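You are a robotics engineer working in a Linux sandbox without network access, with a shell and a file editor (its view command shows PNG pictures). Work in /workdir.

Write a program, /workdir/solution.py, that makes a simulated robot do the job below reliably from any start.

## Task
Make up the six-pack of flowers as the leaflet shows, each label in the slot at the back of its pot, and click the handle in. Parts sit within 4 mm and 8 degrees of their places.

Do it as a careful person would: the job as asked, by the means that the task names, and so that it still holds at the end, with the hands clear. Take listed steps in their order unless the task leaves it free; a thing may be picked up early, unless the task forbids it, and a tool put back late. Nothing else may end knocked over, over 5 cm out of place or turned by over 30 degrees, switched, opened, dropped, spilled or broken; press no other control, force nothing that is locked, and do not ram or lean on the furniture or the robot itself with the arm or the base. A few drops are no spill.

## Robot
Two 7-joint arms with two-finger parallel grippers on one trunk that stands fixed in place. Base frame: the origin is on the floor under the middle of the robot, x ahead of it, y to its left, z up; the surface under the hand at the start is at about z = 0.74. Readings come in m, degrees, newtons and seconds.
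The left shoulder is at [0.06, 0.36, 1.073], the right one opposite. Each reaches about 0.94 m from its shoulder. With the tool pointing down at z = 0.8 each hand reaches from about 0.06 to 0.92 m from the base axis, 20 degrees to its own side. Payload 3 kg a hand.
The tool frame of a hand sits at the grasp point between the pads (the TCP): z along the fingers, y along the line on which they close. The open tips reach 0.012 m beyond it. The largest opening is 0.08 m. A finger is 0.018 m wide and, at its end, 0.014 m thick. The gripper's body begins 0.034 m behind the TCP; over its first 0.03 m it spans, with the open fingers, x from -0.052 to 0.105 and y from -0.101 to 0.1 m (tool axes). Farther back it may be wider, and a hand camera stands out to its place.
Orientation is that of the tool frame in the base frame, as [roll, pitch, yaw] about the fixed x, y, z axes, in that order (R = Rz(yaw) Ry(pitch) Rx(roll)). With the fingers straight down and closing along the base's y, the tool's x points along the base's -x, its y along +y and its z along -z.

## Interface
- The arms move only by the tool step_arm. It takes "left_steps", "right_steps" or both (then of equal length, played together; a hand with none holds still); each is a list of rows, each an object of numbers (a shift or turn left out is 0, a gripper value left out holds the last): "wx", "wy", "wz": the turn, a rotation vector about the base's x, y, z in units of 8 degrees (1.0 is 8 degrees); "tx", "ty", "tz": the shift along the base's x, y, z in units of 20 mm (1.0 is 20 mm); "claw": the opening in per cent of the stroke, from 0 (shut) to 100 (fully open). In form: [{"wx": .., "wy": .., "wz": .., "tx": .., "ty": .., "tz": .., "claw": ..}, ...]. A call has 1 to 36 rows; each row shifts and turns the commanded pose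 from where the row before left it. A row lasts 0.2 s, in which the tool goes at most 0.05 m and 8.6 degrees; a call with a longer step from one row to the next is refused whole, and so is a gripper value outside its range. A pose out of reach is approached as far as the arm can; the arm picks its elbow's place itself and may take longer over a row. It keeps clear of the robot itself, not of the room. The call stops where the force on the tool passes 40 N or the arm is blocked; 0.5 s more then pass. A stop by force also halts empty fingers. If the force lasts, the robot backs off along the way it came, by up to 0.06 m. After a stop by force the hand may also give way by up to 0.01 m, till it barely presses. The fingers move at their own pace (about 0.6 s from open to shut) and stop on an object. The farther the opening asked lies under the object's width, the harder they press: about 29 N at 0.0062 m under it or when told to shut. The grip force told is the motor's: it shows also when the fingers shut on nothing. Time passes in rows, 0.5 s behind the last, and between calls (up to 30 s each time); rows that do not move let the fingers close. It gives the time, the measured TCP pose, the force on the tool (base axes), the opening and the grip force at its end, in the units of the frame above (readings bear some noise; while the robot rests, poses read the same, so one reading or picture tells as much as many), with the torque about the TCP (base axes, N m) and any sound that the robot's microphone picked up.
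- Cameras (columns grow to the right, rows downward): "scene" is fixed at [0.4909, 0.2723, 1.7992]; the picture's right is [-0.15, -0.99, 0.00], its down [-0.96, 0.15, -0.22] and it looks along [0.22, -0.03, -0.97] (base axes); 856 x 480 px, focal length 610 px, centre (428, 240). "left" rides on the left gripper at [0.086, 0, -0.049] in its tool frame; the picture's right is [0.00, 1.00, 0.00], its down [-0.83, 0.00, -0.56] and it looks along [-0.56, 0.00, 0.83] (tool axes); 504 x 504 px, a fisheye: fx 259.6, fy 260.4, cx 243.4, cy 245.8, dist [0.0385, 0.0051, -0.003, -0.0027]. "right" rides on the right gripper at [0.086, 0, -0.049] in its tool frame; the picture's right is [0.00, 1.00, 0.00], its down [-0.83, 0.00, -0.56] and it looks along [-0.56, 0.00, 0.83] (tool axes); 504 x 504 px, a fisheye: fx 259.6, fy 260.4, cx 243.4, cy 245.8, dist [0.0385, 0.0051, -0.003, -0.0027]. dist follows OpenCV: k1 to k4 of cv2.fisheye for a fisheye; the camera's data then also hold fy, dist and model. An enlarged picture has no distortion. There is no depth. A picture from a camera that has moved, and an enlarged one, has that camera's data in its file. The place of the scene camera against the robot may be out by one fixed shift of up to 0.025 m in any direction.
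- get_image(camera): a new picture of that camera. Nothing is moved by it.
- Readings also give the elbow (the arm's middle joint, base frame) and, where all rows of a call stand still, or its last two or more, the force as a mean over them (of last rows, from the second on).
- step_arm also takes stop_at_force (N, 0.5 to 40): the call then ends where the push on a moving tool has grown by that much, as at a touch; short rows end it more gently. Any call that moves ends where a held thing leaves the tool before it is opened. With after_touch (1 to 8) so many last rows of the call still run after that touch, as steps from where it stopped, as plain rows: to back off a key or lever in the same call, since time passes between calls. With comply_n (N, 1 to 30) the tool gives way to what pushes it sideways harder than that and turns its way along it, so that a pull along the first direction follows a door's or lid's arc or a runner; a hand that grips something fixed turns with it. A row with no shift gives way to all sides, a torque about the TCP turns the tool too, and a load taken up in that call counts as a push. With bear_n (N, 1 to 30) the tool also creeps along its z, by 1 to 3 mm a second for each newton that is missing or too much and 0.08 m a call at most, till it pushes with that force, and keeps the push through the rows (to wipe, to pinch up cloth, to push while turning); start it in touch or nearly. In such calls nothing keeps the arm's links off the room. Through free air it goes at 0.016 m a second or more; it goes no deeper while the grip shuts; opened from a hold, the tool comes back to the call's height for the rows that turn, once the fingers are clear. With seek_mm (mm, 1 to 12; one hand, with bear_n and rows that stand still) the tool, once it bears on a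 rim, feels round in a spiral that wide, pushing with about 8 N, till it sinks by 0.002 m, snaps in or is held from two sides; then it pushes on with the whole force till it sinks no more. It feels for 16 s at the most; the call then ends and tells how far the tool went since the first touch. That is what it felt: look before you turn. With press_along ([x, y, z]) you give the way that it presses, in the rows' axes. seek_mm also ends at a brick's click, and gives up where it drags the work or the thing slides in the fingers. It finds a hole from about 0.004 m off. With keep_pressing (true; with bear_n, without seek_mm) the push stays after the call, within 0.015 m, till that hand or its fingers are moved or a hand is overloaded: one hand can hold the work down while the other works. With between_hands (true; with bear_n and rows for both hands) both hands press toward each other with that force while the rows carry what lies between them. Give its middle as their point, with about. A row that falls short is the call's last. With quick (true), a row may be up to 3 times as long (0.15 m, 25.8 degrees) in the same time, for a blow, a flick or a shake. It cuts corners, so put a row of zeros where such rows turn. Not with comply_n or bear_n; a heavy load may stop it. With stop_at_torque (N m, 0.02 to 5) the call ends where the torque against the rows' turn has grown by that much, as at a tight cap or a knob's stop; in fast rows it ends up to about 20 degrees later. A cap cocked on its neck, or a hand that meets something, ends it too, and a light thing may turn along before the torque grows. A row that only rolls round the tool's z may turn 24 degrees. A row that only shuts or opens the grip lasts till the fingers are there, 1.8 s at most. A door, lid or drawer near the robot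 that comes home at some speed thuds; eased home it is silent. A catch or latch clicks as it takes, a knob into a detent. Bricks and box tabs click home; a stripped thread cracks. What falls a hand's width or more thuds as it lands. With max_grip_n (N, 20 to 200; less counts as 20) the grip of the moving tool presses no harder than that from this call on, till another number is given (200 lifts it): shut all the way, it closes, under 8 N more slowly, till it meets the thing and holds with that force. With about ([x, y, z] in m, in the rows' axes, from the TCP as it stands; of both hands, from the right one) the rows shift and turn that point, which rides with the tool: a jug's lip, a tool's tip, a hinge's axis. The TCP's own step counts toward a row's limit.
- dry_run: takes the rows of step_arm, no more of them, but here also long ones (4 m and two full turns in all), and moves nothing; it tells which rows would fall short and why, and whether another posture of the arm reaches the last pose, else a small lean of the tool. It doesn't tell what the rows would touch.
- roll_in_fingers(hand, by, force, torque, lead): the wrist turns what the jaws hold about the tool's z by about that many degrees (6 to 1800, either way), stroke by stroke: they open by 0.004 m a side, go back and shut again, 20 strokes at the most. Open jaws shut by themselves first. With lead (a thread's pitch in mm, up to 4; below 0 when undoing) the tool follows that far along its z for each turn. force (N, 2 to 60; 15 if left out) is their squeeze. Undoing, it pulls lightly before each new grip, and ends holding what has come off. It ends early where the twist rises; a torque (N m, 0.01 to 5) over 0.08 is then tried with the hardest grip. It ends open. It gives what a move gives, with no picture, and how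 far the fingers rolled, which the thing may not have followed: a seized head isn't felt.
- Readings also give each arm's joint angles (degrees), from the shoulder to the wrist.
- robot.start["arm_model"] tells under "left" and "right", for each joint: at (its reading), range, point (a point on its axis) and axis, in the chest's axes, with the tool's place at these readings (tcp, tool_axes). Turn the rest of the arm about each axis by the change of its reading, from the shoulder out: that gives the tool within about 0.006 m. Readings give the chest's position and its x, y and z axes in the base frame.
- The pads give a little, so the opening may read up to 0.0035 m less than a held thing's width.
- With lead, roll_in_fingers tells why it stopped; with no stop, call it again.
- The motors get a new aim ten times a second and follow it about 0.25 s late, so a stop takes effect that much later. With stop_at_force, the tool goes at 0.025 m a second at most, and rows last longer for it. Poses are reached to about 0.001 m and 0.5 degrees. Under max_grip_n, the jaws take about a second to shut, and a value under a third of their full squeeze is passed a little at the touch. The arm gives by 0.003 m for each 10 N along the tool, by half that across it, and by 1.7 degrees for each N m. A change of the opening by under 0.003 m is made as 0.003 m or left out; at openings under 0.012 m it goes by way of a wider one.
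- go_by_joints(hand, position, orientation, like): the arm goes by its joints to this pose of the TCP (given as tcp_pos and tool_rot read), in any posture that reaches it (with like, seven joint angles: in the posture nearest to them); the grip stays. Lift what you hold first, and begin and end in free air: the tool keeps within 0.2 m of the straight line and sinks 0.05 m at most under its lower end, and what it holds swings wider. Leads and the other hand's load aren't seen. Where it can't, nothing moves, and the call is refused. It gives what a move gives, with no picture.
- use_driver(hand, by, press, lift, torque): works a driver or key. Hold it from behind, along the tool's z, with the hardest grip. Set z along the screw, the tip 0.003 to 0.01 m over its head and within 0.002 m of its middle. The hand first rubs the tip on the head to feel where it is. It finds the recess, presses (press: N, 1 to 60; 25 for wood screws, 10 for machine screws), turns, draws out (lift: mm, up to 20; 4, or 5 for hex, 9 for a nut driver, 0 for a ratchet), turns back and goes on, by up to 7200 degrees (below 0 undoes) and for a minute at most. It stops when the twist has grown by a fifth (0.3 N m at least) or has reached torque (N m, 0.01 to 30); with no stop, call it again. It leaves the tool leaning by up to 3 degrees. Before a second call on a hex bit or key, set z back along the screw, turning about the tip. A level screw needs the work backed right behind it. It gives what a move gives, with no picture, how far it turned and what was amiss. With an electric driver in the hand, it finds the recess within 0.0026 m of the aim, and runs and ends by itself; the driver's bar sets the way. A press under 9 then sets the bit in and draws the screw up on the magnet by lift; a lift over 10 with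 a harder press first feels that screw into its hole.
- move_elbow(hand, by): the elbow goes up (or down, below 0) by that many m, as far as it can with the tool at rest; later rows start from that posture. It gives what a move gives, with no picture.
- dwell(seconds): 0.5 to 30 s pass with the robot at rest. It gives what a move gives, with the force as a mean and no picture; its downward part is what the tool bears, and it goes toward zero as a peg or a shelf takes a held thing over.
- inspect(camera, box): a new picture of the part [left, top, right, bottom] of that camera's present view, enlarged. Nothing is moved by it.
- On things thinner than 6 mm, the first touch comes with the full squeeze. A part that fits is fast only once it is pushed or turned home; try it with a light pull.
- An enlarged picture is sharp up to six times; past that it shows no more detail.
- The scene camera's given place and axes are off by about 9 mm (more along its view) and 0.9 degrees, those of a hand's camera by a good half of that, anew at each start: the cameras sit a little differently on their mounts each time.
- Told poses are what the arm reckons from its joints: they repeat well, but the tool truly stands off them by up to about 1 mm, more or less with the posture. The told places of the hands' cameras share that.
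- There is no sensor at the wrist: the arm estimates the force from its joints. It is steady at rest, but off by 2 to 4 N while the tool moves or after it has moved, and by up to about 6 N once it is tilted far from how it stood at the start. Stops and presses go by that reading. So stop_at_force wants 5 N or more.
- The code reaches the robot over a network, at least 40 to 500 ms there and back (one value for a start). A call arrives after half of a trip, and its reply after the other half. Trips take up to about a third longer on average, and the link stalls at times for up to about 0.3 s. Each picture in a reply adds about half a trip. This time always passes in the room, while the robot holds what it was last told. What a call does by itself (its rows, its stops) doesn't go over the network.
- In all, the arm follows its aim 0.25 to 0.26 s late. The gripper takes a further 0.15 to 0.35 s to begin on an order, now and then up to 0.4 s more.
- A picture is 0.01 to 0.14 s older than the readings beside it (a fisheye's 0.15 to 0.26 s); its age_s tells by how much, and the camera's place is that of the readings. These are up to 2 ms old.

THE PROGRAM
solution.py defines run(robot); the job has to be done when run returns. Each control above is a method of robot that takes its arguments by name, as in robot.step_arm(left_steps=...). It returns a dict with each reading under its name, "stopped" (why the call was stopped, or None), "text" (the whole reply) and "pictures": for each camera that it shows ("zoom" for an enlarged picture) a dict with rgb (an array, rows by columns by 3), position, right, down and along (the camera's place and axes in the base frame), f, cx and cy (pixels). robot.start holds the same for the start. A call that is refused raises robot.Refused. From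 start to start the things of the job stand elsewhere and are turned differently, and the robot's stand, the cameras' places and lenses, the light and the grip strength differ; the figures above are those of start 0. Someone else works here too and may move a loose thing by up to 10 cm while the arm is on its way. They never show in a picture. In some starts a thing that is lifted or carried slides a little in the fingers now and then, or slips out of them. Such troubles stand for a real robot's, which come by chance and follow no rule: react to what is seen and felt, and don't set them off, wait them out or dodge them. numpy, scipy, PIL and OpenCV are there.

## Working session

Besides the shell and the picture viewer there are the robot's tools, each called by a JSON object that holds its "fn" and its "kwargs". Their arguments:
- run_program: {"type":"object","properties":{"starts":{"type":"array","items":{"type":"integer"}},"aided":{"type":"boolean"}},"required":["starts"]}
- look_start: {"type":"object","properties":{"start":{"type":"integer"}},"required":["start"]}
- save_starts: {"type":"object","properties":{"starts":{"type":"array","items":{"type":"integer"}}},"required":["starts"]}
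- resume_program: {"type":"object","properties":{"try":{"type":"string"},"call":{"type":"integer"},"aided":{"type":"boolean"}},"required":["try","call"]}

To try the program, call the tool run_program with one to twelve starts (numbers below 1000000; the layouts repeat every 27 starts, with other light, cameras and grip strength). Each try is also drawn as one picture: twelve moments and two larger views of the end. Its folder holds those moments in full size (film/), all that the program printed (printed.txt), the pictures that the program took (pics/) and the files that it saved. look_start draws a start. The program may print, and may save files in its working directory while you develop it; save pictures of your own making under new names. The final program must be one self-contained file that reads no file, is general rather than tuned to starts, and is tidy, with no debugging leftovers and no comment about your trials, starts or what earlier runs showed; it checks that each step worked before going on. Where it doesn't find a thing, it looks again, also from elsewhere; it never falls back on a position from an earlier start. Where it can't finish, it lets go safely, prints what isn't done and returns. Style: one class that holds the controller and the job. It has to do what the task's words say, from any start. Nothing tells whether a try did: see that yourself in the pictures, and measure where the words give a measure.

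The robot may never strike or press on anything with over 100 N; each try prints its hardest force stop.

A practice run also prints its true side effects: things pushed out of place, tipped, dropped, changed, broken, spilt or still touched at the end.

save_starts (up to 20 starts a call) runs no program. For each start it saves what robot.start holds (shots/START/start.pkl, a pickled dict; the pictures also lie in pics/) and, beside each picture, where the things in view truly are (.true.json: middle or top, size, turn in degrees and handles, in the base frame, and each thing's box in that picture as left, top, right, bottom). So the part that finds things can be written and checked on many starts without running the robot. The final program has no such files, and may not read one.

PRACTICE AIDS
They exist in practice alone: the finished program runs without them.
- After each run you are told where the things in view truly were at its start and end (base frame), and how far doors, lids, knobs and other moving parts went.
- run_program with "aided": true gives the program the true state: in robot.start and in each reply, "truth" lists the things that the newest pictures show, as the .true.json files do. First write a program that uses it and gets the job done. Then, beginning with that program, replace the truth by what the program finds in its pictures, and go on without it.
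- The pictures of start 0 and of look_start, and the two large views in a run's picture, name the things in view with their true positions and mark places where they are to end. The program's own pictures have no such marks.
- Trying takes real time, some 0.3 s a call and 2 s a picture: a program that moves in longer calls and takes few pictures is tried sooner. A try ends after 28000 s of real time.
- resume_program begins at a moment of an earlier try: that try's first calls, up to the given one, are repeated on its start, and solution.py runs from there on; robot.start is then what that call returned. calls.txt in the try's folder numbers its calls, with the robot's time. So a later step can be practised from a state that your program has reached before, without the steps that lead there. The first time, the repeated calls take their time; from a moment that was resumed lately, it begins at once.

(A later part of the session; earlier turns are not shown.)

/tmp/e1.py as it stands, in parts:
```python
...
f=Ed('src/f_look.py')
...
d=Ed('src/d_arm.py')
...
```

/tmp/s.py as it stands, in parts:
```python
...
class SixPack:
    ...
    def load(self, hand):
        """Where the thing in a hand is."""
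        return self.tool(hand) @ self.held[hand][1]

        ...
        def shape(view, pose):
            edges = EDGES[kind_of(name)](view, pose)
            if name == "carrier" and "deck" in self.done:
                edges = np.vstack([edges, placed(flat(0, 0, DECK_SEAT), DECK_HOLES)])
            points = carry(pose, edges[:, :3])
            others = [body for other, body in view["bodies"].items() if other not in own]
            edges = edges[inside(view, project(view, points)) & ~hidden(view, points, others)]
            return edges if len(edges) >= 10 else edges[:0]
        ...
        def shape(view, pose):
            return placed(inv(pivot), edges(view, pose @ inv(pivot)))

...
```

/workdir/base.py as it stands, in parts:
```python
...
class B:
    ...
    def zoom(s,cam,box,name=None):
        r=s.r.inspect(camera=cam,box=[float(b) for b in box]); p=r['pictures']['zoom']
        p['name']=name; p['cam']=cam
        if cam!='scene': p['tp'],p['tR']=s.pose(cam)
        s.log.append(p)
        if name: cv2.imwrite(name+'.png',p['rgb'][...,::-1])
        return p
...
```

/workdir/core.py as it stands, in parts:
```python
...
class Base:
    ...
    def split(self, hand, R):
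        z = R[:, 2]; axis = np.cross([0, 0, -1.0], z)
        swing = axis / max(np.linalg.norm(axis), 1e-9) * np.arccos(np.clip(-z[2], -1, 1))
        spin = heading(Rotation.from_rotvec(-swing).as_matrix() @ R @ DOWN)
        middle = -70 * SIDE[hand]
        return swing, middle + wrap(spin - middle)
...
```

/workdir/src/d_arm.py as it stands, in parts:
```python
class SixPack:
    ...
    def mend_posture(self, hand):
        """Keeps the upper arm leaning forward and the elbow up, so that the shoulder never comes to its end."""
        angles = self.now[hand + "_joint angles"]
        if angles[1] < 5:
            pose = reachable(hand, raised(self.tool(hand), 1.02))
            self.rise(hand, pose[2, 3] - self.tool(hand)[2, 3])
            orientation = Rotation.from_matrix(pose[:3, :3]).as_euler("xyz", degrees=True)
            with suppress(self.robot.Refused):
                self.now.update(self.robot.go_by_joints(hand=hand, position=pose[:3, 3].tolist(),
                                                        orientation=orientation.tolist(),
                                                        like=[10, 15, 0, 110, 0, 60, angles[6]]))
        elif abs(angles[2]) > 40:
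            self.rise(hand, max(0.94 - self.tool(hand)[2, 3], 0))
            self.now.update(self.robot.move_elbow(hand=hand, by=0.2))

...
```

{"fn": "run_program", "kwargs": {"starts": [204,205,206,207,208,209,210,211,212,213,214,215], "aided": false}}

```text
start 204: the program ran to its end; ended at 650 s after 311 calls; force stops 0; side effects: none; picture: runs/055_start204/film.png
truly, at the start (base frame, m): plant carrier middle [0.71, 0.22, 0.758], turned -98.0 degrees; pot deck middle [0.626, 0.494, 0.758], turned -94.0 degrees; red flower middle [0.833, -0.059, 0.768], turned -91.0 degrees; red label middle [0.61, -0.097, 0.78], turned -98.0 degrees; yellow flower middle [0.748, -0.202, 0.768], turned -76.0 degrees; yellow label middle [0.653, -0.158, 0.78], turned -98.0 degrees; purple flower middle [0.762, 0.038, 0.768], turned -82.0 degrees; purple label middle [0.667, -0.049, 0.78], turned -98.0 degrees; white flower middle [0.888, -0.2, 0.768], turned -79.0 degrees; white label middle [0.605, -0.152, 0.78], turned -98.0 degrees; orange flower middle [0.753, -0.082, 0.768], turned -88.0 degrees; orange label middle [0.62, -0.043, 0.78], turned -98.0 degrees; pink flower middle [0.837, 0.014, 0.768], turned -91.0 degrees; pink label middle [0.66, -0.103, 0.78], turned -98.0 degrees; carrier handle middle [0.823, 0.542, 0.819], turned -81.0 degrees; yellow flower leaves middle [0.744, -0.201, 0.822], turned to 0.0 degrees (shut 0.0, open 75.0)
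truly, at the end (base frame, m): plant carrier middle [0.71, 0.22, 0.758], turned -98.0 degrees; pot deck middle [0.71, 0.22, 0.771], turned -98.0 degrees; red flower middle [0.755, 0.286, 0.773], turned -98.0 degrees; red label middle [0.77, 0.284, 0.809], turned -98.0 degrees; yellow flower middle [0.746, 0.215, 0.773], turned -98.0 degrees; yellow label middle [0.762, 0.214, 0.809], turned -98.0 degrees; purple flower middle [0.736, 0.144, 0.773], turned -98.0 degrees; purple label middle [0.753, 0.142, 0.809], turned -98.0 degrees; white flower middle [0.684, 0.296, 0.773], turned -98.0 degrees; white label middle [0.7, 0.293, 0.809], turned -97.0 degrees; orange flower middle [0.674, 0.224, 0.773], turned -97.0 degrees; orange label middle [0.69, 0.222, 0.809], turned -97.0 degrees; pink flower middle [0.664, 0.154, 0.773], turned -97.0 degrees; pink label middle [0.681, 0.153, 0.809], turned -101.0 degrees; carrier handle middle [0.71, 0.22, 0.82], turned -98.0 degrees; deck rest middle [0.626, 0.494, 0.748], turned -94.0 degrees
truly, parts that move: yellow flower leaves turns from 0 (shut) to 75 (open) degrees: 0 at the start, 0 to 0 on the way, 0 at the end; purple flower leaves turns from 0 (shut) to 75 (open) degrees: -0 at the start, -0 to -0 on the way, -0 at the end; orange flower leaves turns from 0 (shut) to 75 (open) degrees: -0 at the start, -0 to -0 on the way, -0 at the end; red flower leaves turns from 0 (shut) to 75 (open) degrees: 0 at the start, 0 to 0 on the way, 0 at the end; pink flower leaves turns from 0 (shut) to 75 (open) degrees: -0 at the start, -0 to 0.1 on the way, -0 at the end; white flower leaves turns from 0 (shut) to 75 (open) degrees: -0 at the start, -0 to -0 on the way, -0 at the end

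start 205: the program ran to its end; ended at 742 s after 355 calls; force stops 0; side effects: none; picture: runs/055_start205/film.png
truly, at the start (base frame, m): plant carrier middle [0.72, 0.204, 0.758], turned -110.0 degrees; pot deck middle [0.633, 0.493, 0.758], turned -88.0 degrees; red flower middle [0.866, -0.045, 0.768], turned -93.0 degrees; red label middle [0.631, -0.097, 0.78], turned -88.0 degrees; yellow flower middle [0.752, -0.176, 0.768], turned -79.0 degrees; yellow label middle [0.684, -0.149, 0.78], turned -88.0 degrees; purple flower middle [0.776, 0.009, 0.768], turned -94.0 degrees; purple label middle [0.68, -0.039, 0.78], turned -88.0 degrees; white flower middle [0.842, -0.114, 0.768], turned -89.0 degrees; white label middle [0.636, -0.151, 0.78], turned -88.0 degrees; orange flower middle [0.747, -0.064, 0.768], turned -101.0 degrees; orange label middle [0.632, -0.041, 0.78], turned -88.0 degrees; pink flower middle [0.877, 0.039, 0.768], turned -94.0 degrees; pink label middle [0.682, -0.094, 0.78], turned -88.0 degrees; carrier handle middle [0.804, 0.507, 0.819], turned -78.0 degrees; yellow flower leaves middle [0.748, -0.175, 0.822], turned to 0.0 degrees (shut 0.0, open 75.0)
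truly, at the end (base frame, m): plant carrier middle [0.72, 0.204, 0.758], turned -110.0 degrees; pot deck middle [0.719, 0.203, 0.771], turned -110.0 degrees; red flower middle [0.778, 0.258, 0.773], turned -110.0 degrees; red label middle [0.793, 0.252, 0.809], turned -109.0 degrees; yellow flower middle [0.754, 0.191, 0.773], turned -110.0 degrees; yellow label middle [0.769, 0.184, 0.809], turned -110.0 degrees; purple flower middle [0.729, 0.123, 0.773], turned -110.0 degrees; purple label middle [0.744, 0.117, 0.809], turned -110.0 degrees; white flower middle [0.71, 0.284, 0.773], turned -110.0 degrees; white label middle [0.724, 0.278, 0.809], turned -110.0 degrees; orange flower middle [0.685, 0.215, 0.773], turned -110.0 degrees; orange label middle [0.699, 0.211, 0.809], turned -109.0 degrees; pink flower middle [0.661, 0.149, 0.773], turned -110.0 degrees; pink label middle [0.677, 0.143, 0.809], turned -112.0 degrees; carrier handle middle [0.72, 0.204, 0.82], turned -110.0 degrees; deck rest middle [0.633, 0.493, 0.748], turned -88.0 degrees
truly, parts that move: yellow flower leaves turns from 0 (shut) to 75 (open) degrees: 0 at the start, 0 to 0 on the way, 0 at the end; purple flower leaves turns from 0 (shut) to 75 (open) degrees: -0 at the start, -0 to -0 on the way, -0 at the end; orange flower leaves turns from 0 (shut) to 75 (open) degrees: -0 at the start, -0 to -0 on the way, -0 at the end; white flower leaves turns from 0 (shut) to 75 (open) degrees: -0 at the start, -0 to -0 on the way, -0 at the end; red flower leaves turns from 0 (shut) to 75 (open) degrees: 0 at the start, 0 to 0 on the way, 0 at the end; pink flower leaves turns from 0 (shut) to 75 (open) degrees: -0 at the start, -0.1 to 0.5 on the way, -0 at the end

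start 206: the program ran to its end; ended at 1005 s after 375 calls; force stops 0; side effects: none; picture: runs/055_start206/film.png
truly, at the start (base frame, m): plant carrier middle [0.764, 0.21, 0.758], turned -84.0 degrees; pot deck middle [0.658, 0.492, 0.758], turned -88.0 degrees; red flower middle [0.87, -0.069, 0.768], turned -66.0 degrees; red label middle [0.611, -0.104, 0.78], turned -106.0 degrees; yellow flower middle [0.749, -0.206, 0.768], turned -121.0 degrees; yellow label middle [0.645, -0.171, 0.78], turned -106.0 degrees; purple flower middle [0.758, -0.004, 0.768], turned -76.0 degrees; purple label middle [0.675, -0.065, 0.78], turned -106.0 degrees; white flower middle [0.882, -0.187, 0.768], turned -80.0 degrees; white label middle [0.598, -0.158, 0.78], turned -106.0 degrees; orange flower middle [0.624, 0.039, 0.768], turned -58.0 degrees; orange label middle [0.629, -0.052, 0.78], turned -106.0 degrees; pink flower middle [0.855, 0.018, 0.768], turned -91.0 degrees; pink label middle [0.66, -0.118, 0.78], turned -106.0 degrees; carrier handle middle [0.84, 0.51, 0.819], turned -99.0 degrees; yellow flower leaves middle [0.747, -0.203, 0.822], turned to 0.0 degrees (shut 0.0, open 75.0)
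truly, at the end (base frame, m): plant carrier middle [0.764, 0.21, 0.758], turned -84.0 degrees; pot deck middle [0.764, 0.21, 0.771], turned -84.0 degrees; red flower middle [0.792, 0.285, 0.773], turned -84.0 degrees; red label middle [0.809, 0.287, 0.809], turned -84.0 degrees; yellow flower middle [0.799, 0.215, 0.773], turned -84.0 degrees; yellow label middle [0.815, 0.216, 0.809], turned -84.0 degrees; purple flower middle [0.806, 0.142, 0.773], turned -84.0 degrees; purple label middle [0.822, 0.143, 0.809], turned -85.0 degrees; white flower middle [0.721, 0.278, 0.773], turned -84.0 degrees; white label middle [0.737, 0.28, 0.809], turned -85.0 degrees; orange flower middle [0.729, 0.206, 0.773], turned -84.0 degrees; orange label middle [0.744, 0.208, 0.809], turned -84.0 degrees; pink flower middle [0.735, 0.136, 0.773], turned -84.0 degrees; pink label middle [0.753, 0.138, 0.809], turned -84.0 degrees; carrier handle middle [0.764, 0.21, 0.82], turned -84.0 degrees; deck rest middle [0.658, 0.492, 0.748], turned -88.0 degrees
truly, parts that move: yellow flower leaves turns from 0 (shut) to 75 (open) degrees: 0 at the start, 0 to 0 on the way, 0 at the end; orange flower leaves turns from 0 (shut) to 75 (open) degrees: -0 at the start, -0.5 to -0 on the way, -0 at the end; purple flower leaves turns from 0 (shut) to 75 (open) degrees: -0 at the start, -0 to -0 on the way, -0 at the end; pink flower leaves turns from 0 (shut) to 75 (open) degrees: -0 at the start, -0.1 to 0.1 on the way, -0 at the end; white flower leaves turns from 0 (shut) to 75 (open) degrees: -0.1 at the start, -0.1 to -0 on the way, -0 at the end; red flower leaves turns from 0 (shut) to 75 (open) degrees: 0 at the start, 0 to 0 on the way, 0 at the end

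start 207: the program ran to its end; ended at 689 s after 287 calls; force stops 0; side effects: none; picture: runs/055_start207/film.png
truly, at the start (base frame, m): plant carrier middle [0.729, 0.216, 0.758], turned -80.0 degrees; pot deck middle [0.642, 0.487, 0.758], turned -76.0 degrees; red flower middle [0.857, -0.085, 0.768], turned -93.0 degrees; red label middle [0.616, -0.124, 0.78], turned -101.0 degrees; yellow flower middle [0.745, -0.162, 0.768], turned -88.0 degrees; yellow label middle [0.655, -0.188, 0.78], turned -101.0 degrees; purple flower middle [0.769, 0.022, 0.768], turned -84.0 degrees; purple label middle [0.676, -0.08, 0.78], turned -101.0 degrees; white flower middle [0.846, -0.163, 0.768], turned -77.0 degrees; white label middle [0.608, -0.179, 0.78], turned -101.0 degrees; orange flower middle [0.756, -0.066, 0.768], turned -85.0 degrees; orange label middle [0.629, -0.071, 0.78], turned -101.0 degrees; pink flower middle [0.86, 0.023, 0.768], turned -110.0 degrees; pink label middle [0.665, -0.134, 0.78], turned -101.0 degrees; carrier handle middle [0.841, 0.539, 0.819], turned -88.0 degrees; yellow flower leaves middle [0.741, -0.16, 0.822], turned to 0.0 degrees (shut 0.0, open 75.0)
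truly, at the end (base frame, m): plant carrier middle [0.729, 0.216, 0.758], turned -80.0 degrees; pot deck middle [0.729, 0.216, 0.771], turned -80.0 degrees; red flower middle [0.751, 0.292, 0.773], turned -80.0 degrees; red label middle [0.767, 0.294, 0.809], turned -80.0 degrees; yellow flower middle [0.765, 0.221, 0.773], turned -80.0 degrees; yellow label middle [0.781, 0.224, 0.809], turned -80.0 degrees; purple flower middle [0.776, 0.151, 0.773], turned -80.0 degrees; purple label middle [0.791, 0.154, 0.809], turned -80.0 degrees; white flower middle [0.681, 0.281, 0.773], turned -80.0 degrees; white label middle [0.696, 0.283, 0.809], turned -80.0 degrees; orange flower middle [0.693, 0.209, 0.773], turned -80.0 degrees; orange label middle [0.71, 0.212, 0.809], turned -80.0 degrees; pink flower middle [0.705, 0.139, 0.773], turned -80.0 degrees; pink label middle [0.723, 0.141, 0.809], turned -80.0 degrees; carrier handle middle [0.729, 0.216, 0.82], turned -80.0 degrees; deck rest middle [0.642, 0.487, 0.748], turned -76.0 degrees
truly, parts that move: yellow flower leaves turns from 0 (shut) to 75 (open) degrees: 0 at the start, 0 to 0 on the way, 0 at the end; purple flower leaves turns from 0 (shut) to 75 (open) degrees: -0 at the start, -0 to -0 on the way, -0 at the end; orange flower leaves turns from 0 (shut) to 75 (open) degrees: -0 at the start, -0 to -0 on the way, -0 at the end; white flower leaves turns from 0 (shut) to 75 (open) degrees: -0 at the start, -0 to -0 on the way, -0 at the end; red flower leaves turns from 0 (shut) to 75 (open) degrees: 0 at the start, 0 to 0 on the way, 0 at the end; pink flower leaves turns from 0 (shut) to 75 (open) degrees: -0 at the start, -0 to 0.1 on the way, -0 at the end

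start 208: the program ran to its end; ended at 1378 s after 444 calls; force stops 0; side effects: none; picture: runs/055_start208/film.png
truly, at the start (base frame, m): plant carrier middle [0.716, 0.229, 0.758], turned -106.0 degrees; pot deck middle [0.639, 0.501, 0.758], turned -95.0 degrees; red flower middle [0.758, -0.094, 0.768], turned -75.0 degrees; red label middle [0.606, -0.127, 0.78], turned -76.0 degrees; yellow flower middle [0.734, -0.202, 0.768], turned -93.0 degrees; yellow label middle [0.669, -0.168, 0.78], turned -76.0 degrees; purple flower middle [0.746, 0.032, 0.768], turned -100.0 degrees; purple label middle [0.642, -0.061, 0.78], turned -76.0 degrees; white flower middle [0.813, -0.218, 0.768], turned -82.0 degrees; white label middle [0.622, -0.18, 0.78], turned -76.0 degrees; orange flower middle [0.626, 0.034, 0.768], turned -128.0 degrees; orange label middle [0.595, -0.073, 0.78], turned -76.0 degrees; pink flower middle [0.825, 0.009, 0.768], turned -82.0 degrees; pink label middle [0.655, -0.115, 0.78], turned -76.0 degrees; carrier handle middle [0.836, 0.538, 0.819], turned -91.0 degrees; yellow flower leaves middle [0.731, -0.2, 0.822], turned to 0.0 degrees (shut 0.0, open 75.0)
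truly, at the end (base frame, m): plant carrier middle [0.716, 0.229, 0.758], turned -106.0 degrees; pot deck middle [0.716, 0.229, 0.771], turned -106.0 degrees; red flower middle [0.771, 0.288, 0.773], turned -107.0 degrees; red label middle [0.787, 0.283, 0.809], turned -107.0 degrees; yellow flower middle [0.751, 0.219, 0.773], turned -106.0 degrees; yellow label middle [0.767, 0.214, 0.809], turned 74.0 degrees; purple flower middle [0.731, 0.149, 0.773], turned -107.0 degrees; purple label middle [0.746, 0.145, 0.809], turned -107.0 degrees; white flower middle [0.702, 0.308, 0.773], turned -107.0 degrees; white label middle [0.717, 0.304, 0.809], turned -106.0 degrees; orange flower middle [0.682, 0.239, 0.773], turned -106.0 degrees; orange label middle [0.699, 0.234, 0.809], turned -106.0 degrees; pink flower middle [0.662, 0.171, 0.773], turned -106.0 degrees; pink label middle [0.679, 0.166, 0.809], turned -106.0 degrees; carrier handle middle [0.716, 0.229, 0.82], turned -106.0 degrees; deck rest middle [0.639, 0.501, 0.748], turned -95.0 degrees
truly, parts that move: yellow flower leaves turns from 0 (shut) to 75 (open) degrees: 0 at the start, 0 to 0 on the way, 0 at the end; orange flower leaves turns from 0 (shut) to 75 (open) degrees: -0 at the start, -0 to -0 on the way, -0 at the end; purple flower leaves turns from 0 (shut) to 75 (open) degrees: -0 at the start, -0 to -0 on the way, -0 at the end; red flower leaves turns from 0 (shut) to 75 (open) degrees: 0 at the start, -0.3 to 0 on the way, 0 at the end; white flower leaves turns from 0 (shut) to 75 (open) degrees: -0 at the start, -0 to -0 on the way, -0 at the end; pink flower leaves turns from 0 (shut) to 75 (open) degrees: -0 at the start, -0.1 to 0.2 on the way, -0 at the end

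start 209: the program ran to its end; ended at 895 s after 390 calls; force stops 0; side effects: none; picture: runs/055_start209/film.png
truly, at the start (base frame, m): plant carrier middle [0.742, 0.208, 0.758], turned -82.0 degrees; pot deck middle [0.649, 0.496, 0.758], turned -103.0 degrees; red flower middle [0.881, -0.081, 0.768], turned -98.0 degrees; red label middle [0.595, -0.036, 0.78], turned -82.0 degrees; yellow flower middle [0.744, -0.179, 0.768], turned -81.0 degrees; yellow label middle [0.653, -0.084, 0.78], turned -82.0 degrees; purple flower middle [0.744, 0.012, 0.768], turned -69.0 degrees; purple label middle [0.638, 0.025, 0.78], turned -82.0 degrees; white flower middle [0.902, -0.156, 0.768], turned -87.0 degrees; white label middle [0.605, -0.09, 0.78], turned -82.0 degrees; orange flower middle [0.744, -0.101, 0.768], turned -107.0 degrees; orange label middle [0.59, 0.019, 0.78], turned -82.0 degrees; pink flower middle [0.852, 0.017, 0.768], turned -95.0 degrees; pink label middle [0.645, -0.03, 0.78], turned -82.0 degrees; carrier handle middle [0.823, 0.545, 0.819], turned -101.0 degrees; yellow flower leaves middle [0.74, -0.178, 0.822], turned to 0.0 degrees (shut 0.0, open 75.0)
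truly, at the end (base frame, m): plant carrier middle [0.741, 0.208, 0.758], turned -82.0 degrees; pot deck middle [0.741, 0.208, 0.771], turned -82.0 degrees; red flower middle [0.767, 0.284, 0.773], turned -82.0 degrees; red label middle [0.783, 0.286, 0.809], turned -82.0 degrees; yellow flower middle [0.777, 0.214, 0.773], turned -82.0 degrees; yellow label middle [0.795, 0.217, 0.809], turned -82.0 degrees; purple flower middle [0.787, 0.141, 0.773], turned -82.0 degrees; purple label middle [0.802, 0.143, 0.809], turned -82.0 degrees; white flower middle [0.695, 0.275, 0.773], turned -82.0 degrees; white label middle [0.711, 0.277, 0.809], turned -82.0 degrees; orange flower middle [0.705, 0.204, 0.773], turned -82.0 degrees; orange label middle [0.721, 0.206, 0.809], turned -82.0 degrees; pink flower middle [0.716, 0.132, 0.773], turned -82.0 degrees; pink label middle [0.734, 0.134, 0.809], turned -82.0 degrees; carrier handle middle [0.741, 0.208, 0.82], turned -82.0 degrees; deck rest middle [0.649, 0.496, 0.748], turned -103.0 degrees
truly, parts that move: yellow flower leaves turns from 0 (shut) to 75 (open) degrees: 0 at the start, -0.1 to 0 on the way, 0 at the end; purple flower leaves turns from 0 (shut) to 75 (open) degrees: -0 at the start, -0 to -0 on the way, -0 at the end; orange flower leaves turns from 0 (shut) to 75 (open) degrees: -0 at the start, -0 to -0 on the way, -0 at the end; white flower leaves turns from 0 (shut) to 75 (open) degrees: -0 at the start, -0 to -0 on the way, -0 at the end; red flower leaves turns from 0 (shut) to 75 (open) degrees: 0 at the start, 0 to 0 on the way, 0 at the end; pink flower leaves turns from 0 (shut) to 75 (open) degrees: -0 at the start, -0 to 0.1 on the way, -0 at the end

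start 210: the program ran to its end; ended at 863 s after 340 calls; force stops 0; side effects: none; picture: runs/055_start210/film.png
truly, at the start (base frame, m): plant carrier middle [0.71, 0.202, 0.758], turned -97.0 degrees; pot deck middle [0.633, 0.477, 0.758], turned -98.0 degrees; red flower middle [0.905, -0.081, 0.768], turned -78.0 degrees; red label middle [0.627, -0.094, 0.78], turned -96.0 degrees; yellow flower middle [0.762, -0.204, 0.768], turned -92.0 degrees; yellow label middle [0.671, -0.154, 0.78], turned -96.0 degrees; purple flower middle [0.75, 0.013, 0.768], turned -90.0 degrees; purple label middle [0.683, -0.045, 0.78], turned -96.0 degrees; white flower middle [0.89, -0.173, 0.768], turned -64.0 degrees; white label middle [0.624, -0.149, 0.78], turned -96.0 degrees; orange flower middle [0.765, -0.068, 0.768], turned -91.0 degrees; orange label middle [0.635, -0.04, 0.78], turned -96.0 degrees; pink flower middle [0.852, -0.001, 0.768], turned -110.0 degrees; pink label middle [0.677, -0.099, 0.78], turned -96.0 degrees; carrier handle middle [0.828, 0.501, 0.819], turned -73.0 degrees; yellow flower leaves middle [0.759, -0.202, 0.822], turned to 0.0 degrees (shut 0.0, open 75.0)
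truly, at the end (base frame, m): plant carrier middle [0.71, 0.202, 0.758], turned -97.0 degrees; pot deck middle [0.71, 0.202, 0.771], turned -97.0 degrees; red flower middle [0.755, 0.27, 0.773], turned -97.0 degrees; red label middle [0.77, 0.268, 0.809], turned -97.0 degrees; yellow flower middle [0.745, 0.198, 0.773], turned -97.0 degrees; yellow label middle [0.76, 0.196, 0.809], turned -97.0 degrees; purple flower middle [0.736, 0.127, 0.773], turned -97.0 degrees; purple label middle [0.754, 0.125, 0.809], turned -97.0 degrees; white flower middle [0.682, 0.278, 0.773], turned -97.0 degrees; white label middle [0.697, 0.277, 0.809], turned -97.0 degrees; orange flower middle [0.674, 0.206, 0.773], turned -97.0 degrees; orange label middle [0.691, 0.204, 0.809], turned -97.0 degrees; pink flower middle [0.665, 0.136, 0.773], turned -97.0 degrees; pink label middle [0.683, 0.134, 0.809], turned -97.0 degrees; carrier handle middle [0.71, 0.202, 0.82], turned -97.0 degrees; deck rest middle [0.633, 0.477, 0.748], turned -98.0 degrees
truly, parts that move: yellow flower leaves turns from 0 (shut) to 75 (open) degrees: 0 at the start, 0 to 0 on the way, 0 at the end; purple flower leaves turns from 0 (shut) to 75 (open) degrees: -0 at the start, -0 to -0 on the way, -0 at the end; orange flower leaves turns from 0 (shut) to 75 (open) degrees: -0 at the start, -0 to -0 on the way, -0 at the end; pink flower leaves turns from 0 (shut) to 75 (open) degrees: -0 at the start, -0.2 to 0.1 on the way, -0 at the end; white flower leaves turns from 0 (shut) to 75 (open) degrees: -0 at the start, -0 to -0 on the way, -0 at the end; red flower leaves turns from 0 (shut) to 75 (open) degrees: 0 at the start, 0 to 0 on the way, 0 at the end

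start 211: the program ran to its end; ended at 821 s after 302 calls; force stops 0; side effects: none; picture: runs/055_start211/film.png
truly, at the start (base frame, m): plant carrier middle [0.746, 0.211, 0.758], turned -102.0 degrees; pot deck middle [0.626, 0.512, 0.758], turned -85.0 degrees; red flower middle [0.835, -0.077, 0.768], turned -87.0 degrees; red label middle [0.604, -0.1, 0.78], turned -68.0 degrees; yellow flower middle [0.746, -0.188, 0.768], turned -97.0 degrees; yellow label middle [0.671, -0.133, 0.78], turned -68.0 degrees; purple flower middle [0.749, -0.007, 0.768], turned -68.0 degrees; purple label middle [0.631, -0.031, 0.78], turned -68.0 degrees; white flower middle [0.833, -0.164, 0.768], turned -83.0 degrees; white label middle [0.627, -0.151, 0.78], turned -68.0 degrees; orange flower middle [0.762, -0.101, 0.768], turned -88.0 degrees; orange label middle [0.586, -0.048, 0.78], turned -68.0 degrees; pink flower middle [0.83, 0.006, 0.768], turned -105.0 degrees; pink label middle [0.651, -0.082, 0.78], turned -68.0 degrees; carrier handle middle [0.822, 0.506, 0.819], turned -79.0 degrees; yellow flower leaves middle [0.743, -0.186, 0.822], turned to 0.0 degrees (shut 0.0, open 75.0)
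truly, at the end (base frame, m): plant carrier middle [0.746, 0.212, 0.758], turned -102.0 degrees; pot deck middle [0.746, 0.212, 0.771], turned -102.0 degrees; red flower middle [0.796, 0.275, 0.773], turned -102.0 degrees; red label middle [0.813, 0.271, 0.809], turned -102.0 degrees; yellow flower middle [0.781, 0.204, 0.773], turned -102.0 degrees; yellow label middle [0.796, 0.201, 0.809], turned -102.0 degrees; purple flower middle [0.766, 0.134, 0.773], turned -102.0 degrees; purple label middle [0.783, 0.13, 0.809], turned -102.0 degrees; white flower middle [0.726, 0.29, 0.773], turned -103.0 degrees; white label middle [0.743, 0.287, 0.809], turned -103.0 degrees; orange flower middle [0.71, 0.219, 0.773], turned -102.0 degrees; orange label middle [0.725, 0.216, 0.809], turned -102.0 degrees; pink flower middle [0.695, 0.15, 0.773], turned -101.0 degrees; pink label middle [0.713, 0.146, 0.809], turned -103.0 degrees; carrier handle middle [0.746, 0.212, 0.82], turned -102.0 degrees; deck rest middle [0.626, 0.512, 0.748], turned -85.0 degrees
truly, parts that move: yellow flower leaves turns from 0 (shut) to 75 (open) degrees: 0 at the start, 0 to 0 on the way, 0 at the end; purple flower leaves turns from 0 (shut) to 75 (open) degrees: -0 at the start, -0 to -0 on the way, -0 at the end; pink flower leaves turns from 0 (shut) to 75 (open) degrees: -0 at the start, -0 to 2.1 on the way, -0 at the end; orange flower leaves turns from 0 (shut) to 75 (open) degrees: -0 at the start, -0 to -0 on the way, -0 at the end; red flower leaves turns from 0 (shut) to 75 (open) degrees: 0 at the start, 0 to 0 on the way, 0 at the end; white flower leaves turns from 0 (shut) to 75 (open) degrees: -0 at the start, -0 to -0 on the way, -0 at the end

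start 212: the program ran to its end; ended at 665 s after 309 calls; force stops 0; side effects: none; picture: runs/055_start212/film.png
truly, at the start (base frame, m): plant carrier middle [0.731, 0.213, 0.758], turned -105.0 degrees; pot deck middle [0.639, 0.519, 0.758], turned -83.0 degrees; red flower middle [0.894, -0.075, 0.768], turned -78.0 degrees; red label middle [0.606, -0.095, 0.78], turned -99.0 degrees; yellow flower middle [0.758, -0.21, 0.768], turned -105.0 degrees; yellow label middle [0.647, -0.157, 0.78], turned -99.0 degrees; purple flower middle [0.758, 0.023, 0.768], turned -73.0 degrees; purple label middle [0.664, -0.048, 0.78], turned -99.0 degrees; white flower middle [0.881, -0.192, 0.768], turned -89.0 degrees; white label middle [0.6, -0.15, 0.78], turned -99.0 degrees; orange flower middle [0.737, -0.111, 0.768], turned -93.0 degrees; orange label middle [0.617, -0.041, 0.78], turned -99.0 degrees; pink flower middle [0.839, 0.003, 0.768], turned -104.0 degrees; pink label middle [0.656, -0.103, 0.78], turned -99.0 degrees; carrier handle middle [0.821, 0.532, 0.819], turned -69.0 degrees; yellow flower leaves middle [0.755, -0.208, 0.822], turned to 0.0 degrees (shut 0.0, open 75.0)
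truly, at the end (base frame, m): plant carrier middle [0.731, 0.213, 0.758], turned -105.0 degrees; pot deck middle [0.73, 0.213, 0.771], turned -106.0 degrees; red flower middle [0.784, 0.274, 0.773], turned -105.0 degrees; red label middle [0.801, 0.269, 0.809], turned -105.0 degrees; yellow flower middle [0.765, 0.203, 0.773], turned -105.0 degrees; yellow label middle [0.78, 0.199, 0.809], turned -106.0 degrees; purple flower middle [0.746, 0.134, 0.773], turned -106.0 degrees; purple label middle [0.761, 0.129, 0.809], turned -106.0 degrees; white flower middle [0.714, 0.292, 0.773], turned -106.0 degrees; white label middle [0.729, 0.288, 0.809], turned -105.0 degrees; orange flower middle [0.696, 0.222, 0.773], turned -105.0 degrees; orange label middle [0.712, 0.219, 0.809], turned -105.0 degrees; pink flower middle [0.676, 0.154, 0.773], turned -105.0 degrees; pink label middle [0.693, 0.149, 0.809], turned -106.0 degrees; carrier handle middle [0.731, 0.213, 0.82], turned -105.0 degrees; deck rest middle [0.639, 0.519, 0.748], turned -83.0 degrees
truly, parts that move: yellow flower leaves turns from 0 (shut) to 75 (open) degrees: 0 at the start, 0 to 0 on the way, 0 at the end; purple flower leaves turns from 0 (shut) to 75 (open) degrees: -0 at the start, -0 to -0 on the way, -0 at the end; pink flower leaves turns from 0 (shut) to 75 (open) degrees: -0 at the start, -0.1 to 1 on the way, -0 at the end; white flower leaves turns from 0 (shut) to 75 (open) degrees: -0 at the start, -0 to -0 on the way, -0 at the end; red flower leaves turns from 0 (shut) to 75 (open) degrees: 0 at the start, 0 to 0 on the way, 0 at the end; orange flower leaves turns from 0 (shut) to 75 (open) degrees: -0 at the start, -0 to -0 on the way, -0 at the end

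start 213: the program ran to its end; ended at 630 s after 283 calls; force stops 0; side effects: none; picture: runs/055_start213/film.png
truly, at the start (base frame, m): plant carrier middle [0.743, 0.235, 0.758], turned -92.0 degrees; pot deck middle [0.672, 0.545, 0.758], turned -94.0 degrees; red flower middle [0.881, -0.067, 0.768], turned -107.0 degrees; red label middle [0.595, -0.03, 0.78], turned -104.0 degrees; yellow flower middle [0.659, -0.186, 0.768], turned -60.0 degrees; yellow label middle [0.631, -0.095, 0.78], turned -104.0 degrees; purple flower middle [0.728, 0.009, 0.768], turned -87.0 degrees; purple label middle [0.657, 0.011, 0.78], turned -104.0 degrees; white flower middle [0.75, -0.19, 0.768], turned -55.0 degrees; white label middle [0.584, -0.084, 0.78], turned -104.0 degrees; orange flower middle [0.757, -0.074, 0.768], turned -110.0 degrees; orange label middle [0.611, 0.023, 0.78], turned -104.0 degrees; pink flower middle [0.832, 0.032, 0.768], turned -75.0 degrees; pink label middle [0.644, -0.042, 0.78], turned -104.0 degrees; carrier handle middle [0.824, 0.538, 0.819], turned -93.0 degrees; yellow flower leaves middle [0.655, -0.187, 0.822], turned to 0.0 degrees (shut 0.0, open 75.0)
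truly, at the end (base frame, m): plant carrier middle [0.744, 0.235, 0.758], turned -92.0 degrees; pot deck middle [0.744, 0.234, 0.771], turned -92.0 degrees; red flower middle [0.782, 0.306, 0.773], turned -92.0 degrees; red label middle [0.8, 0.305, 0.809], turned -92.0 degrees; yellow flower middle [0.779, 0.233, 0.773], turned -92.0 degrees; yellow label middle [0.797, 0.233, 0.809], turned -92.0 degrees; purple flower middle [0.777, 0.161, 0.773], turned -92.0 degrees; purple label middle [0.793, 0.161, 0.809], turned -91.0 degrees; white flower middle [0.71, 0.306, 0.773], turned -92.0 degrees; white label middle [0.727, 0.306, 0.809], turned -92.0 degrees; orange flower middle [0.708, 0.235, 0.773], turned -92.0 degrees; orange label middle [0.725, 0.235, 0.809], turned -92.0 degrees; pink flower middle [0.706, 0.163, 0.773], turned -92.0 degrees; pink label middle [0.723, 0.162, 0.809], turned -95.0 degrees; carrier handle middle [0.744, 0.235, 0.82], turned -92.0 degrees; deck rest middle [0.672, 0.545, 0.748], turned -94.0 degrees
truly, parts that move: yellow flower leaves turns from 0 (shut) to 75 (open) degrees: 0 at the start, 0 to 0 on the way, 0 at the end; purple flower leaves turns from 0 (shut) to 75 (open) degrees: -0 at the start, -0 to -0 on the way, -0 at the end; pink flower leaves turns from 0 (shut) to 75 (open) degrees: -0 at the start, -0 to 1.7 on the way, -0 at the end; red flower leaves turns from 0 (shut) to 75 (open) degrees: 0 at the start, 0 to 0 on the way, 0 at the end; orange flower leaves turns from 0 (shut) to 75 (open) degrees: -0 at the start, -0 to -0 on the way, -0 at the end; white flower leaves turns from 0 (shut) to 75 (open) degrees: -0 at the start, -0 to -0 on the way, -0 at the end

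start 214: the program ran to its end; ended at 1263 s after 393 calls; force stops 0; side effects: none; picture: runs/055_start214/film.png
truly, at the start (base frame, m): plant carrier middle [0.779, 0.208, 0.758], turned -90.0 degrees; pot deck middle [0.67, 0.523, 0.758], turned -118.0 degrees; red flower middle [0.844, -0.077, 0.768], turned -99.0 degrees; red label middle [0.604, -0.078, 0.78], turned -83.0 degrees; yellow flower middle [0.744, -0.197, 0.768], turned -105.0 degrees; yellow label middle [0.661, -0.127, 0.78], turned -83.0 degrees; purple flower middle [0.746, -0.039, 0.768], turned -112.0 degrees; purple label middle [0.648, -0.018, 0.78], turned -83.0 degrees; white flower middle [0.837, -0.172, 0.768], turned -64.0 degrees; white label middle [0.614, -0.133, 0.78], turned -83.0 degrees; orange flower middle [0.75, -0.116, 0.768], turned -94.0 degrees; orange label middle [0.6, -0.023, 0.78], turned -83.0 degrees; pink flower middle [0.859, 0.008, 0.768], turned -114.0 degrees; pink label middle [0.654, -0.072, 0.78], turned -83.0 degrees; carrier handle middle [0.906, 0.496, 0.819], turned -89.0 degrees; yellow flower leaves middle [0.742, -0.194, 0.822], turned to 0.0 degrees (shut 0.0, open 75.0)
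truly, at the end (base frame, m): plant carrier middle [0.78, 0.208, 0.758], turned -90.0 degrees; pot deck middle [0.78, 0.208, 0.771], turned -90.0 degrees; red flower middle [0.816, 0.279, 0.773], turned -90.0 degrees; red label middle [0.831, 0.278, 0.809], turned 90.0 degrees; yellow flower middle [0.816, 0.208, 0.773], turned -90.0 degrees; yellow label middle [0.834, 0.208, 0.809], turned -90.0 degrees; purple flower middle [0.815, 0.135, 0.773], turned -90.0 degrees; purple label middle [0.83, 0.135, 0.809], turned -90.0 degrees; white flower middle [0.744, 0.28, 0.773], turned -90.0 degrees; white label middle [0.762, 0.281, 0.809], turned -91.0 degrees; orange flower middle [0.744, 0.208, 0.773], turned -90.0 degrees; orange label middle [0.761, 0.207, 0.809], turned -90.0 degrees; pink flower middle [0.743, 0.136, 0.773], turned -90.0 degrees; pink label middle [0.76, 0.136, 0.809], turned -94.0 degrees; carrier handle middle [0.78, 0.208, 0.82], turned -90.0 degrees; deck rest middle [0.67, 0.523, 0.748], turned -118.0 degrees
truly, parts that move: yellow flower leaves turns from 0 (shut) to 75 (open) degrees: 0 at the start, 0 to 0 on the way, 0 at the end; purple flower leaves turns from 0 (shut) to 75 (open) degrees: -0 at the start, -0 to -0 on the way, -0 at the end; pink flower leaves turns from 0 (shut) to 75 (open) degrees: -0 at the start, -0.1 to 0.2 on the way, -0 at the end; orange flower leaves turns from 0 (shut) to 75 (open) degrees: -0 at the start, -0 to -0 on the way, -0 at the end; white flower leaves turns from 0 (shut) to 75 (open) degrees: -0 at the start, -0 to -0 on the way, -0 at the end; red flower leaves turns from 0 (shut) to 75 (open) degrees: 0 at the start, 0 to 0 on the way, 0 at the end

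start 215: the program ran to its end; ended at 638 s after 293 calls; force stops 0; side effects: none; picture: runs/055_start215/film.png
truly, at the start (base frame, m): plant carrier middle [0.752, 0.216, 0.758], turned -82.0 degrees; pot deck middle [0.649, 0.499, 0.758], turned -97.0 degrees; red flower middle [0.847, -0.073, 0.768], turned -74.0 degrees; red label middle [0.595, -0.045, 0.78], turned -76.0 degrees; yellow flower middle [0.755, -0.203, 0.768], turned -99.0 degrees; yellow label middle [0.658, -0.085, 0.78], turned -76.0 degrees; purple flower middle [0.736, 0.015, 0.768], turned -82.0 degrees; purple label middle [0.63, 0.021, 0.78], turned -76.0 degrees; white flower middle [0.866, -0.164, 0.768], turned -116.0 degrees; white label middle [0.611, -0.097, 0.78], turned -76.0 degrees; orange flower middle [0.736, -0.07, 0.768], turned -77.0 degrees; orange label middle [0.584, 0.009, 0.78], turned -76.0 degrees; pink flower middle [0.824, 0.007, 0.768], turned -80.0 degrees; pink label middle [0.644, -0.032, 0.78], turned -76.0 degrees; carrier handle middle [0.789, 0.506, 0.819], turned -87.0 degrees; yellow flower leaves middle [0.752, -0.201, 0.822], turned to 0.0 degrees (shut 0.0, open 75.0)
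truly, at the end (base frame, m): plant carrier middle [0.752, 0.215, 0.758], turned -82.0 degrees; pot deck middle [0.751, 0.215, 0.771], turned -82.0 degrees; red flower middle [0.778, 0.291, 0.773], turned -83.0 degrees; red label middle [0.793, 0.293, 0.809], turned -83.0 degrees; yellow flower middle [0.787, 0.221, 0.773], turned -82.0 degrees; yellow label middle [0.802, 0.223, 0.809], turned -82.0 degrees; purple flower middle [0.796, 0.149, 0.773], turned -82.0 degrees; purple label middle [0.813, 0.151, 0.809], turned -82.0 degrees; white flower middle [0.706, 0.282, 0.773], turned -83.0 degrees; white label middle [0.722, 0.283, 0.809], turned -83.0 degrees; orange flower middle [0.716, 0.21, 0.773], turned -82.0 degrees; orange label middle [0.732, 0.212, 0.809], turned -82.0 degrees; pink flower middle [0.725, 0.14, 0.773], turned -82.0 degrees; pink label middle [0.743, 0.142, 0.809], turned -82.0 degrees; carrier handle middle [0.752, 0.215, 0.82], turned -82.0 degrees; deck rest middle [0.649, 0.499, 0.748], turned -97.0 degrees
truly, parts that move: yellow flower leaves turns from 0 (shut) to 75 (open) degrees: 0 at the start, 0 to 0 on the way, 0 at the end; purple flower leaves turns from 0 (shut) to 75 (open) degrees: -0 at the start, -0 to -0 on the way, -0 at the end; orange flower leaves turns from 0 (shut) to 75 (open) degrees: -0 at the start, -0 to -0 on the way, -0 at the end; red flower leaves turns from 0 (shut) to 75 (open) degrees: 0 at the start, 0 to 0 on the way, 0 at the end; pink flower leaves turns from 0 (shut) to 75 (open) degrees: -0 at the start, -0 to 1.5 on the way, -0 at the end; white flower leaves turns from 0 (shut) to 75 (open) degrees: -0 at the start, -0 to -0 on the way, -0 at the end
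```

```bash
cd /workdir; for s in $(seq 204 215); do echo -n "$s: "; cat runs/055_start$s/printed.txt | head -3; grep -c "" runs/055_start$s/calls.txt; done; ls runs/055_start208; ls runs/055_start208/pics | wc -l; head -c 600 runs/055_start208/calls.txt; cat t12.py
```

```text
204: 311
205: 355
206: 375
207: 287
208: 444
209: 390
210: 340
211: 302
212: 309
213: 283
214: 393
215: 293
calls.txt
film
film.png
pics
printed.txt
solution.py
282
1 5.3 s step_arm
2 6.5 s step_arm
3 8.2 s go_by_joints
4 15.4 s step_arm
5 15.7 s inspect
6 38.5 s step_arm
7 38.8 s inspect
8 48.5 s step_arm
9 48.8 s inspect
10 58.3 s step_arm
11 58.5 s inspect
12 70.6 s step_arm
13 70.9 s inspect
14 82.5 s step_arm
15 87.3 s step_arm
16 87.6 s inspect
17 91.3 s step_arm
18 91.6 s inspect
19 100.6 s step_arm
20 100.9 s inspect
21 107.4 s step_arm
22 107.6 s inspect
23 117.7 s step_arm
24 117.9 s inspect
25 126.3 s step_arm
26 130.1 s step_arm
27 130.3 s inspect
28 132.5 s step_arm
29 134.7 s step_arm
30 136.6 s step_arm
31 140.6 s step_arm
32 140.8 s inspecfrom tools import *
# usage: "run:start:v,v run:start:v" cols scale [truth name] : overlay match poses from the trace
import re
ims=[]
for spec in sys.argv[1].split():
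  r,idx=spec.rsplit(':',1); V=views(r); tr=open(rundir(r)+'/trace.txt').read()
  for i in map(int,idx.split(',')):
    v=V[i]; im=draw(v,np.zeros((0,3))); s=job(v)
    for m in re.finditer(r'match v%d ([a-z ]+) \[(\S+) (\S+) (\S+)\|(\S+) (\S+) (\S+)\]'%i,tr):
        q=list(map(float,m.groups()[1:])); P=frame(np.array(q[:3])/1000,turn('xyz',q[3:]))
        im=draw(v,carry(P,s.edges_of(m[1])(v,P)[:,:3]),1,im,(0,0,255) if m[1]=='carrier' else (255,255,0))
    ims.append(tag(v,im))
    if len(sys.argv)>4:
        for t in v.get('truth') or []:
            if any(k in t['name'] for k in sys.argv[4].split(',')) and 'leaves' not in t['name']: print(r,i,t['name'],t['centre'],t.get('yaw',0)+90,t.get('tilt'))
mont(ims,int(sys.argv[2]),'v/a.png',float(sys.argv[3]))
```

```bash
cd /workdir && ls runs/055_start208/pics | tail -24 | tr '\n' ' '; python3 - <<'E'
import glob,cv2,numpy as np
fs=sorted(glob.glob('/workdir/runs/055_start208/pics/*.png'))
print(len(fs))
def fitim(f,w=640,h=480):
    im=cv2.imread(f); s=min(w/im.shape[1],h/im.shape[0]); im=cv2.resize(im,None,fx=s,fy=s,interpolation=cv2.INTER_AREA); o=np.zeros((h,w,3),np.uint8); o[:im.shape[0],:im.shape[1]]=im; cv2.putText(o,f.split('/')[-1],(5,20),0,0.6,(0,255,255),2); return o
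sel=fs[-1:]+fs[-7:-6]+fs[-13:-12]+fs[-16:-15]+fs[-19:-18]+fs[-20:-19]
ims=[fitim(f,560,460) for f in sel]
cv2.imwrite('/workdir/v/a.png',np.vstack([np.hstack(ims[:3]),np.hstack(ims[3:])]))
E
```

```text
459_zoom.json 459_zoom.png 461_zoom.json 461_zoom.png 468_zoom.json 468_zoom.png 470_zoom.json 470_zoom.png 475_zoom.json 475_zoom.png 477_zoom.json 477_zoom.png 484_zoom.json 484_zoom.png 485_zoom.json 485_zoom.png 486_zoom.json 486_zoom.png 488_zoom.json 488_zoom.png 489_zoom.json 489_zoom.png 490_zoom.json 490_zoom.png 141
```

View /workdir/v/a.png

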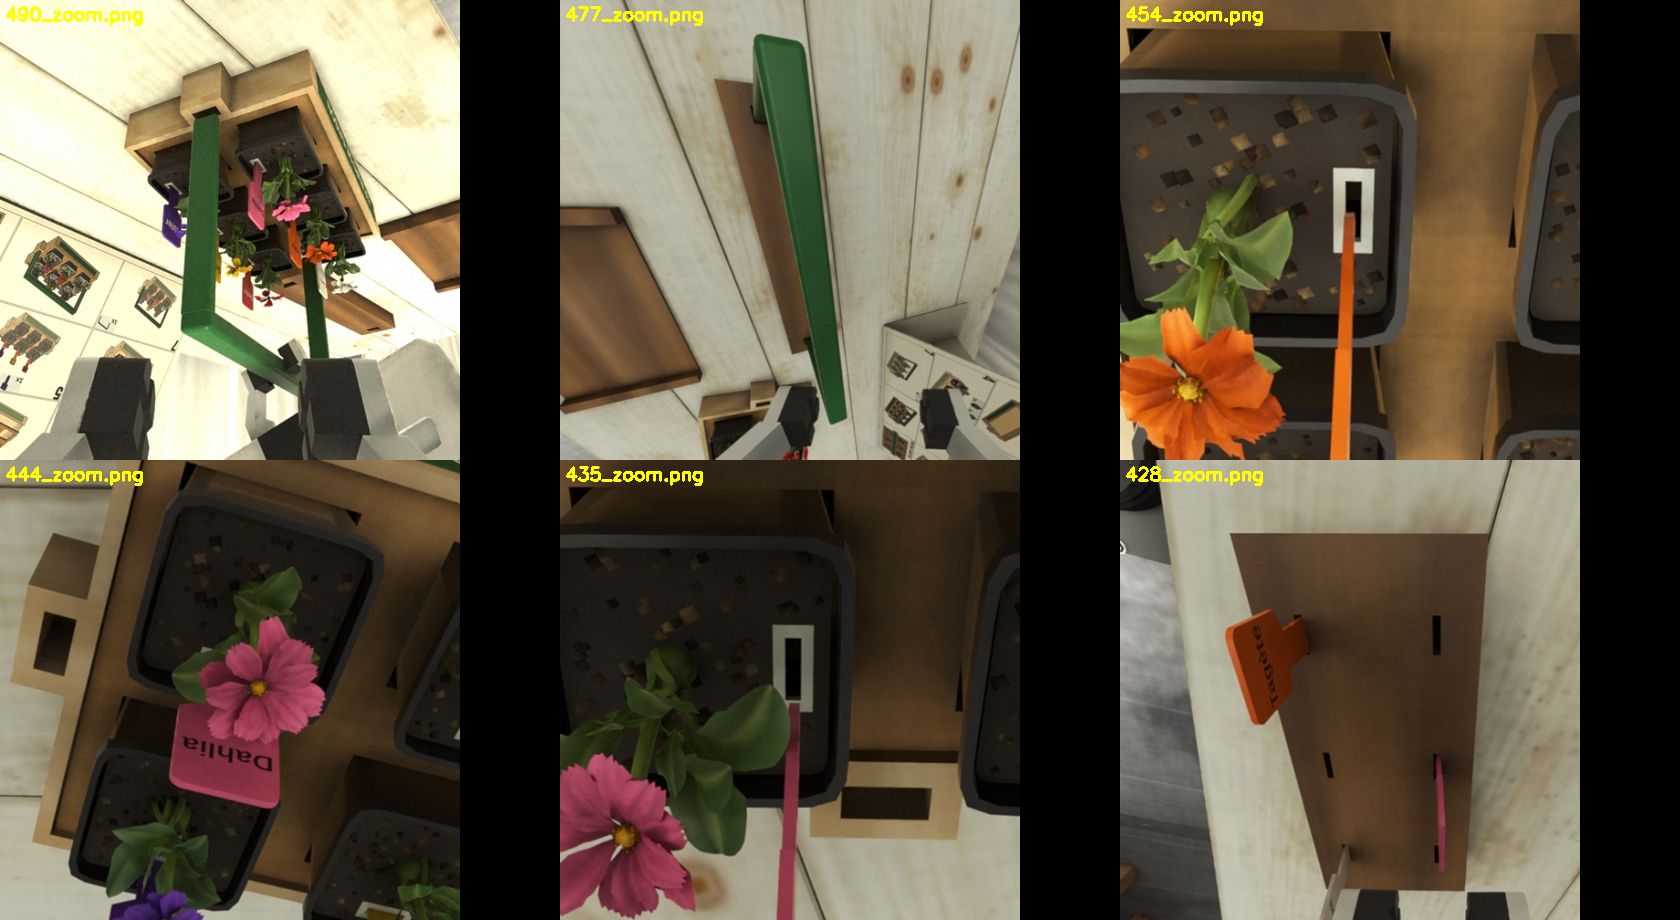

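```bash
cd /workdir && python3 - <<'E'
import glob,cv2,json,numpy as np
def fitim(f,w=400,h=400):
    im=cv2.imread(f); s=min(w/im.shape[1],h/im.shape[0]); im=cv2.resize(im,None,fx=s,fy=s,interpolation=cv2.INTER_AREA)[::-1,::-1]; o=np.zeros((h,w,3),np.uint8); o[:im.shape[0],:im.shape[1]]=im; cv2.putText(o,f.split('start')[-1],(5,20),0,0.6,(0,255,255),2); return o
ims=[]
for run,p in (('208',(0.767,0.214,0.82)),('208',(0.787,0.283,0.82)),('214',(0.831,0.278,0.82)),('214',(0.834,0.208,0.82))):
    best=None
    for f in sorted(glob.glob(f'/workdir/runs/055_start{run}/pics/*.json')):
        j=json.load(open(f)); d=np.array(p)-j['position']; n=np.linalg.norm(d)
        if 0.15<n<0.25 and d@j['along']/n>0.995 and d[0]>0.05: best=f
    ims.append(fitim(best[:-4]+'png'))
cv2.imwrite('/workdir/v/a.png',np.hstack(ims))
E
grep -h -o -i "left the tool\|thud\|snap\|click" runs/055_start*/calls.txt | sort | uniq -c; grep -v "step_arm$\|inspect$" runs/055_start208/calls.txt | head -20 | cut -c1-160
```

```text
3 8.2 s go_by_joints
223 637.8 s move_elbow
351 1180.6 s move_elbowTraceback (most recent call last):
  File "<stdin>", line 10, in <module>
TypeError: 'NoneType' object is not subscriptable
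```

View /workdir/v/a.png

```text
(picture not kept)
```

```bash
cd /workdir && cat runs/055_start208/pics/444_zoom.json | tr -d ' \n' | cut -c1-400; python3 - <<'E'
import glob,cv2,json,numpy as np
def fitim(f,w=400,h=400):
    im=cv2.imread(f); s=min(w/im.shape[1],h/im.shape[0]); im=cv2.resize(im,None,fx=s,fy=s,interpolation=cv2.INTER_AREA)[::-1,::-1]; o=np.zeros((h,w,3),np.uint8); o[:im.shape[0],:im.shape[1]]=im; cv2.putText(o,f.split('start')[-1],(5,20),0,0.6,(0,255,255),2); return o
ims=[]
for run,p in (('208',(0.767,0.214,0.82)),('208',(0.787,0.283,0.82)),('214',(0.831,0.278,0.82)),('214',(0.834,0.208,0.82))):
    c=[]
    for f in sorted(glob.glob(f'/workdir/runs/055_start{run}/pics/*zoom.json')):
        j=json.load(open(f)); d=np.array(p)-j['position']; c.append((np.linalg.norm(d-(0.112,0,-0.166)),f))
    print(min(c)); ims.append(fitim(min(c)[1][:-4]+'png'))
cv2.imwrite('/workdir/v/b.png',np.hstack(ims))
E
```

```text
{"position":[0.5654,0.1659,0.9845],"right":[-0.0028,1.0,0.0022],"down":[0.8268,0.001,0.5625],"along":[0.5624,0.0034,-0.8268],"f":942.6,"cx":253.8,"cy":281.1,"age_s":0.258}
(np.float64(0.0632871234928559), '/workdir/runs/055_start208/pics/203_zoom.json')
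(np.float64(0.054563174394457646), '/workdir/runs/055_start208/pics/294_zoom.json')
(np.float64(0.043514250539334894), '/workdir/runs/055_start214/pics/428_zoom.json')
(np.float64(0.003343650699460015), '/workdir/runs/055_start214/pics/226_zoom.json')
```

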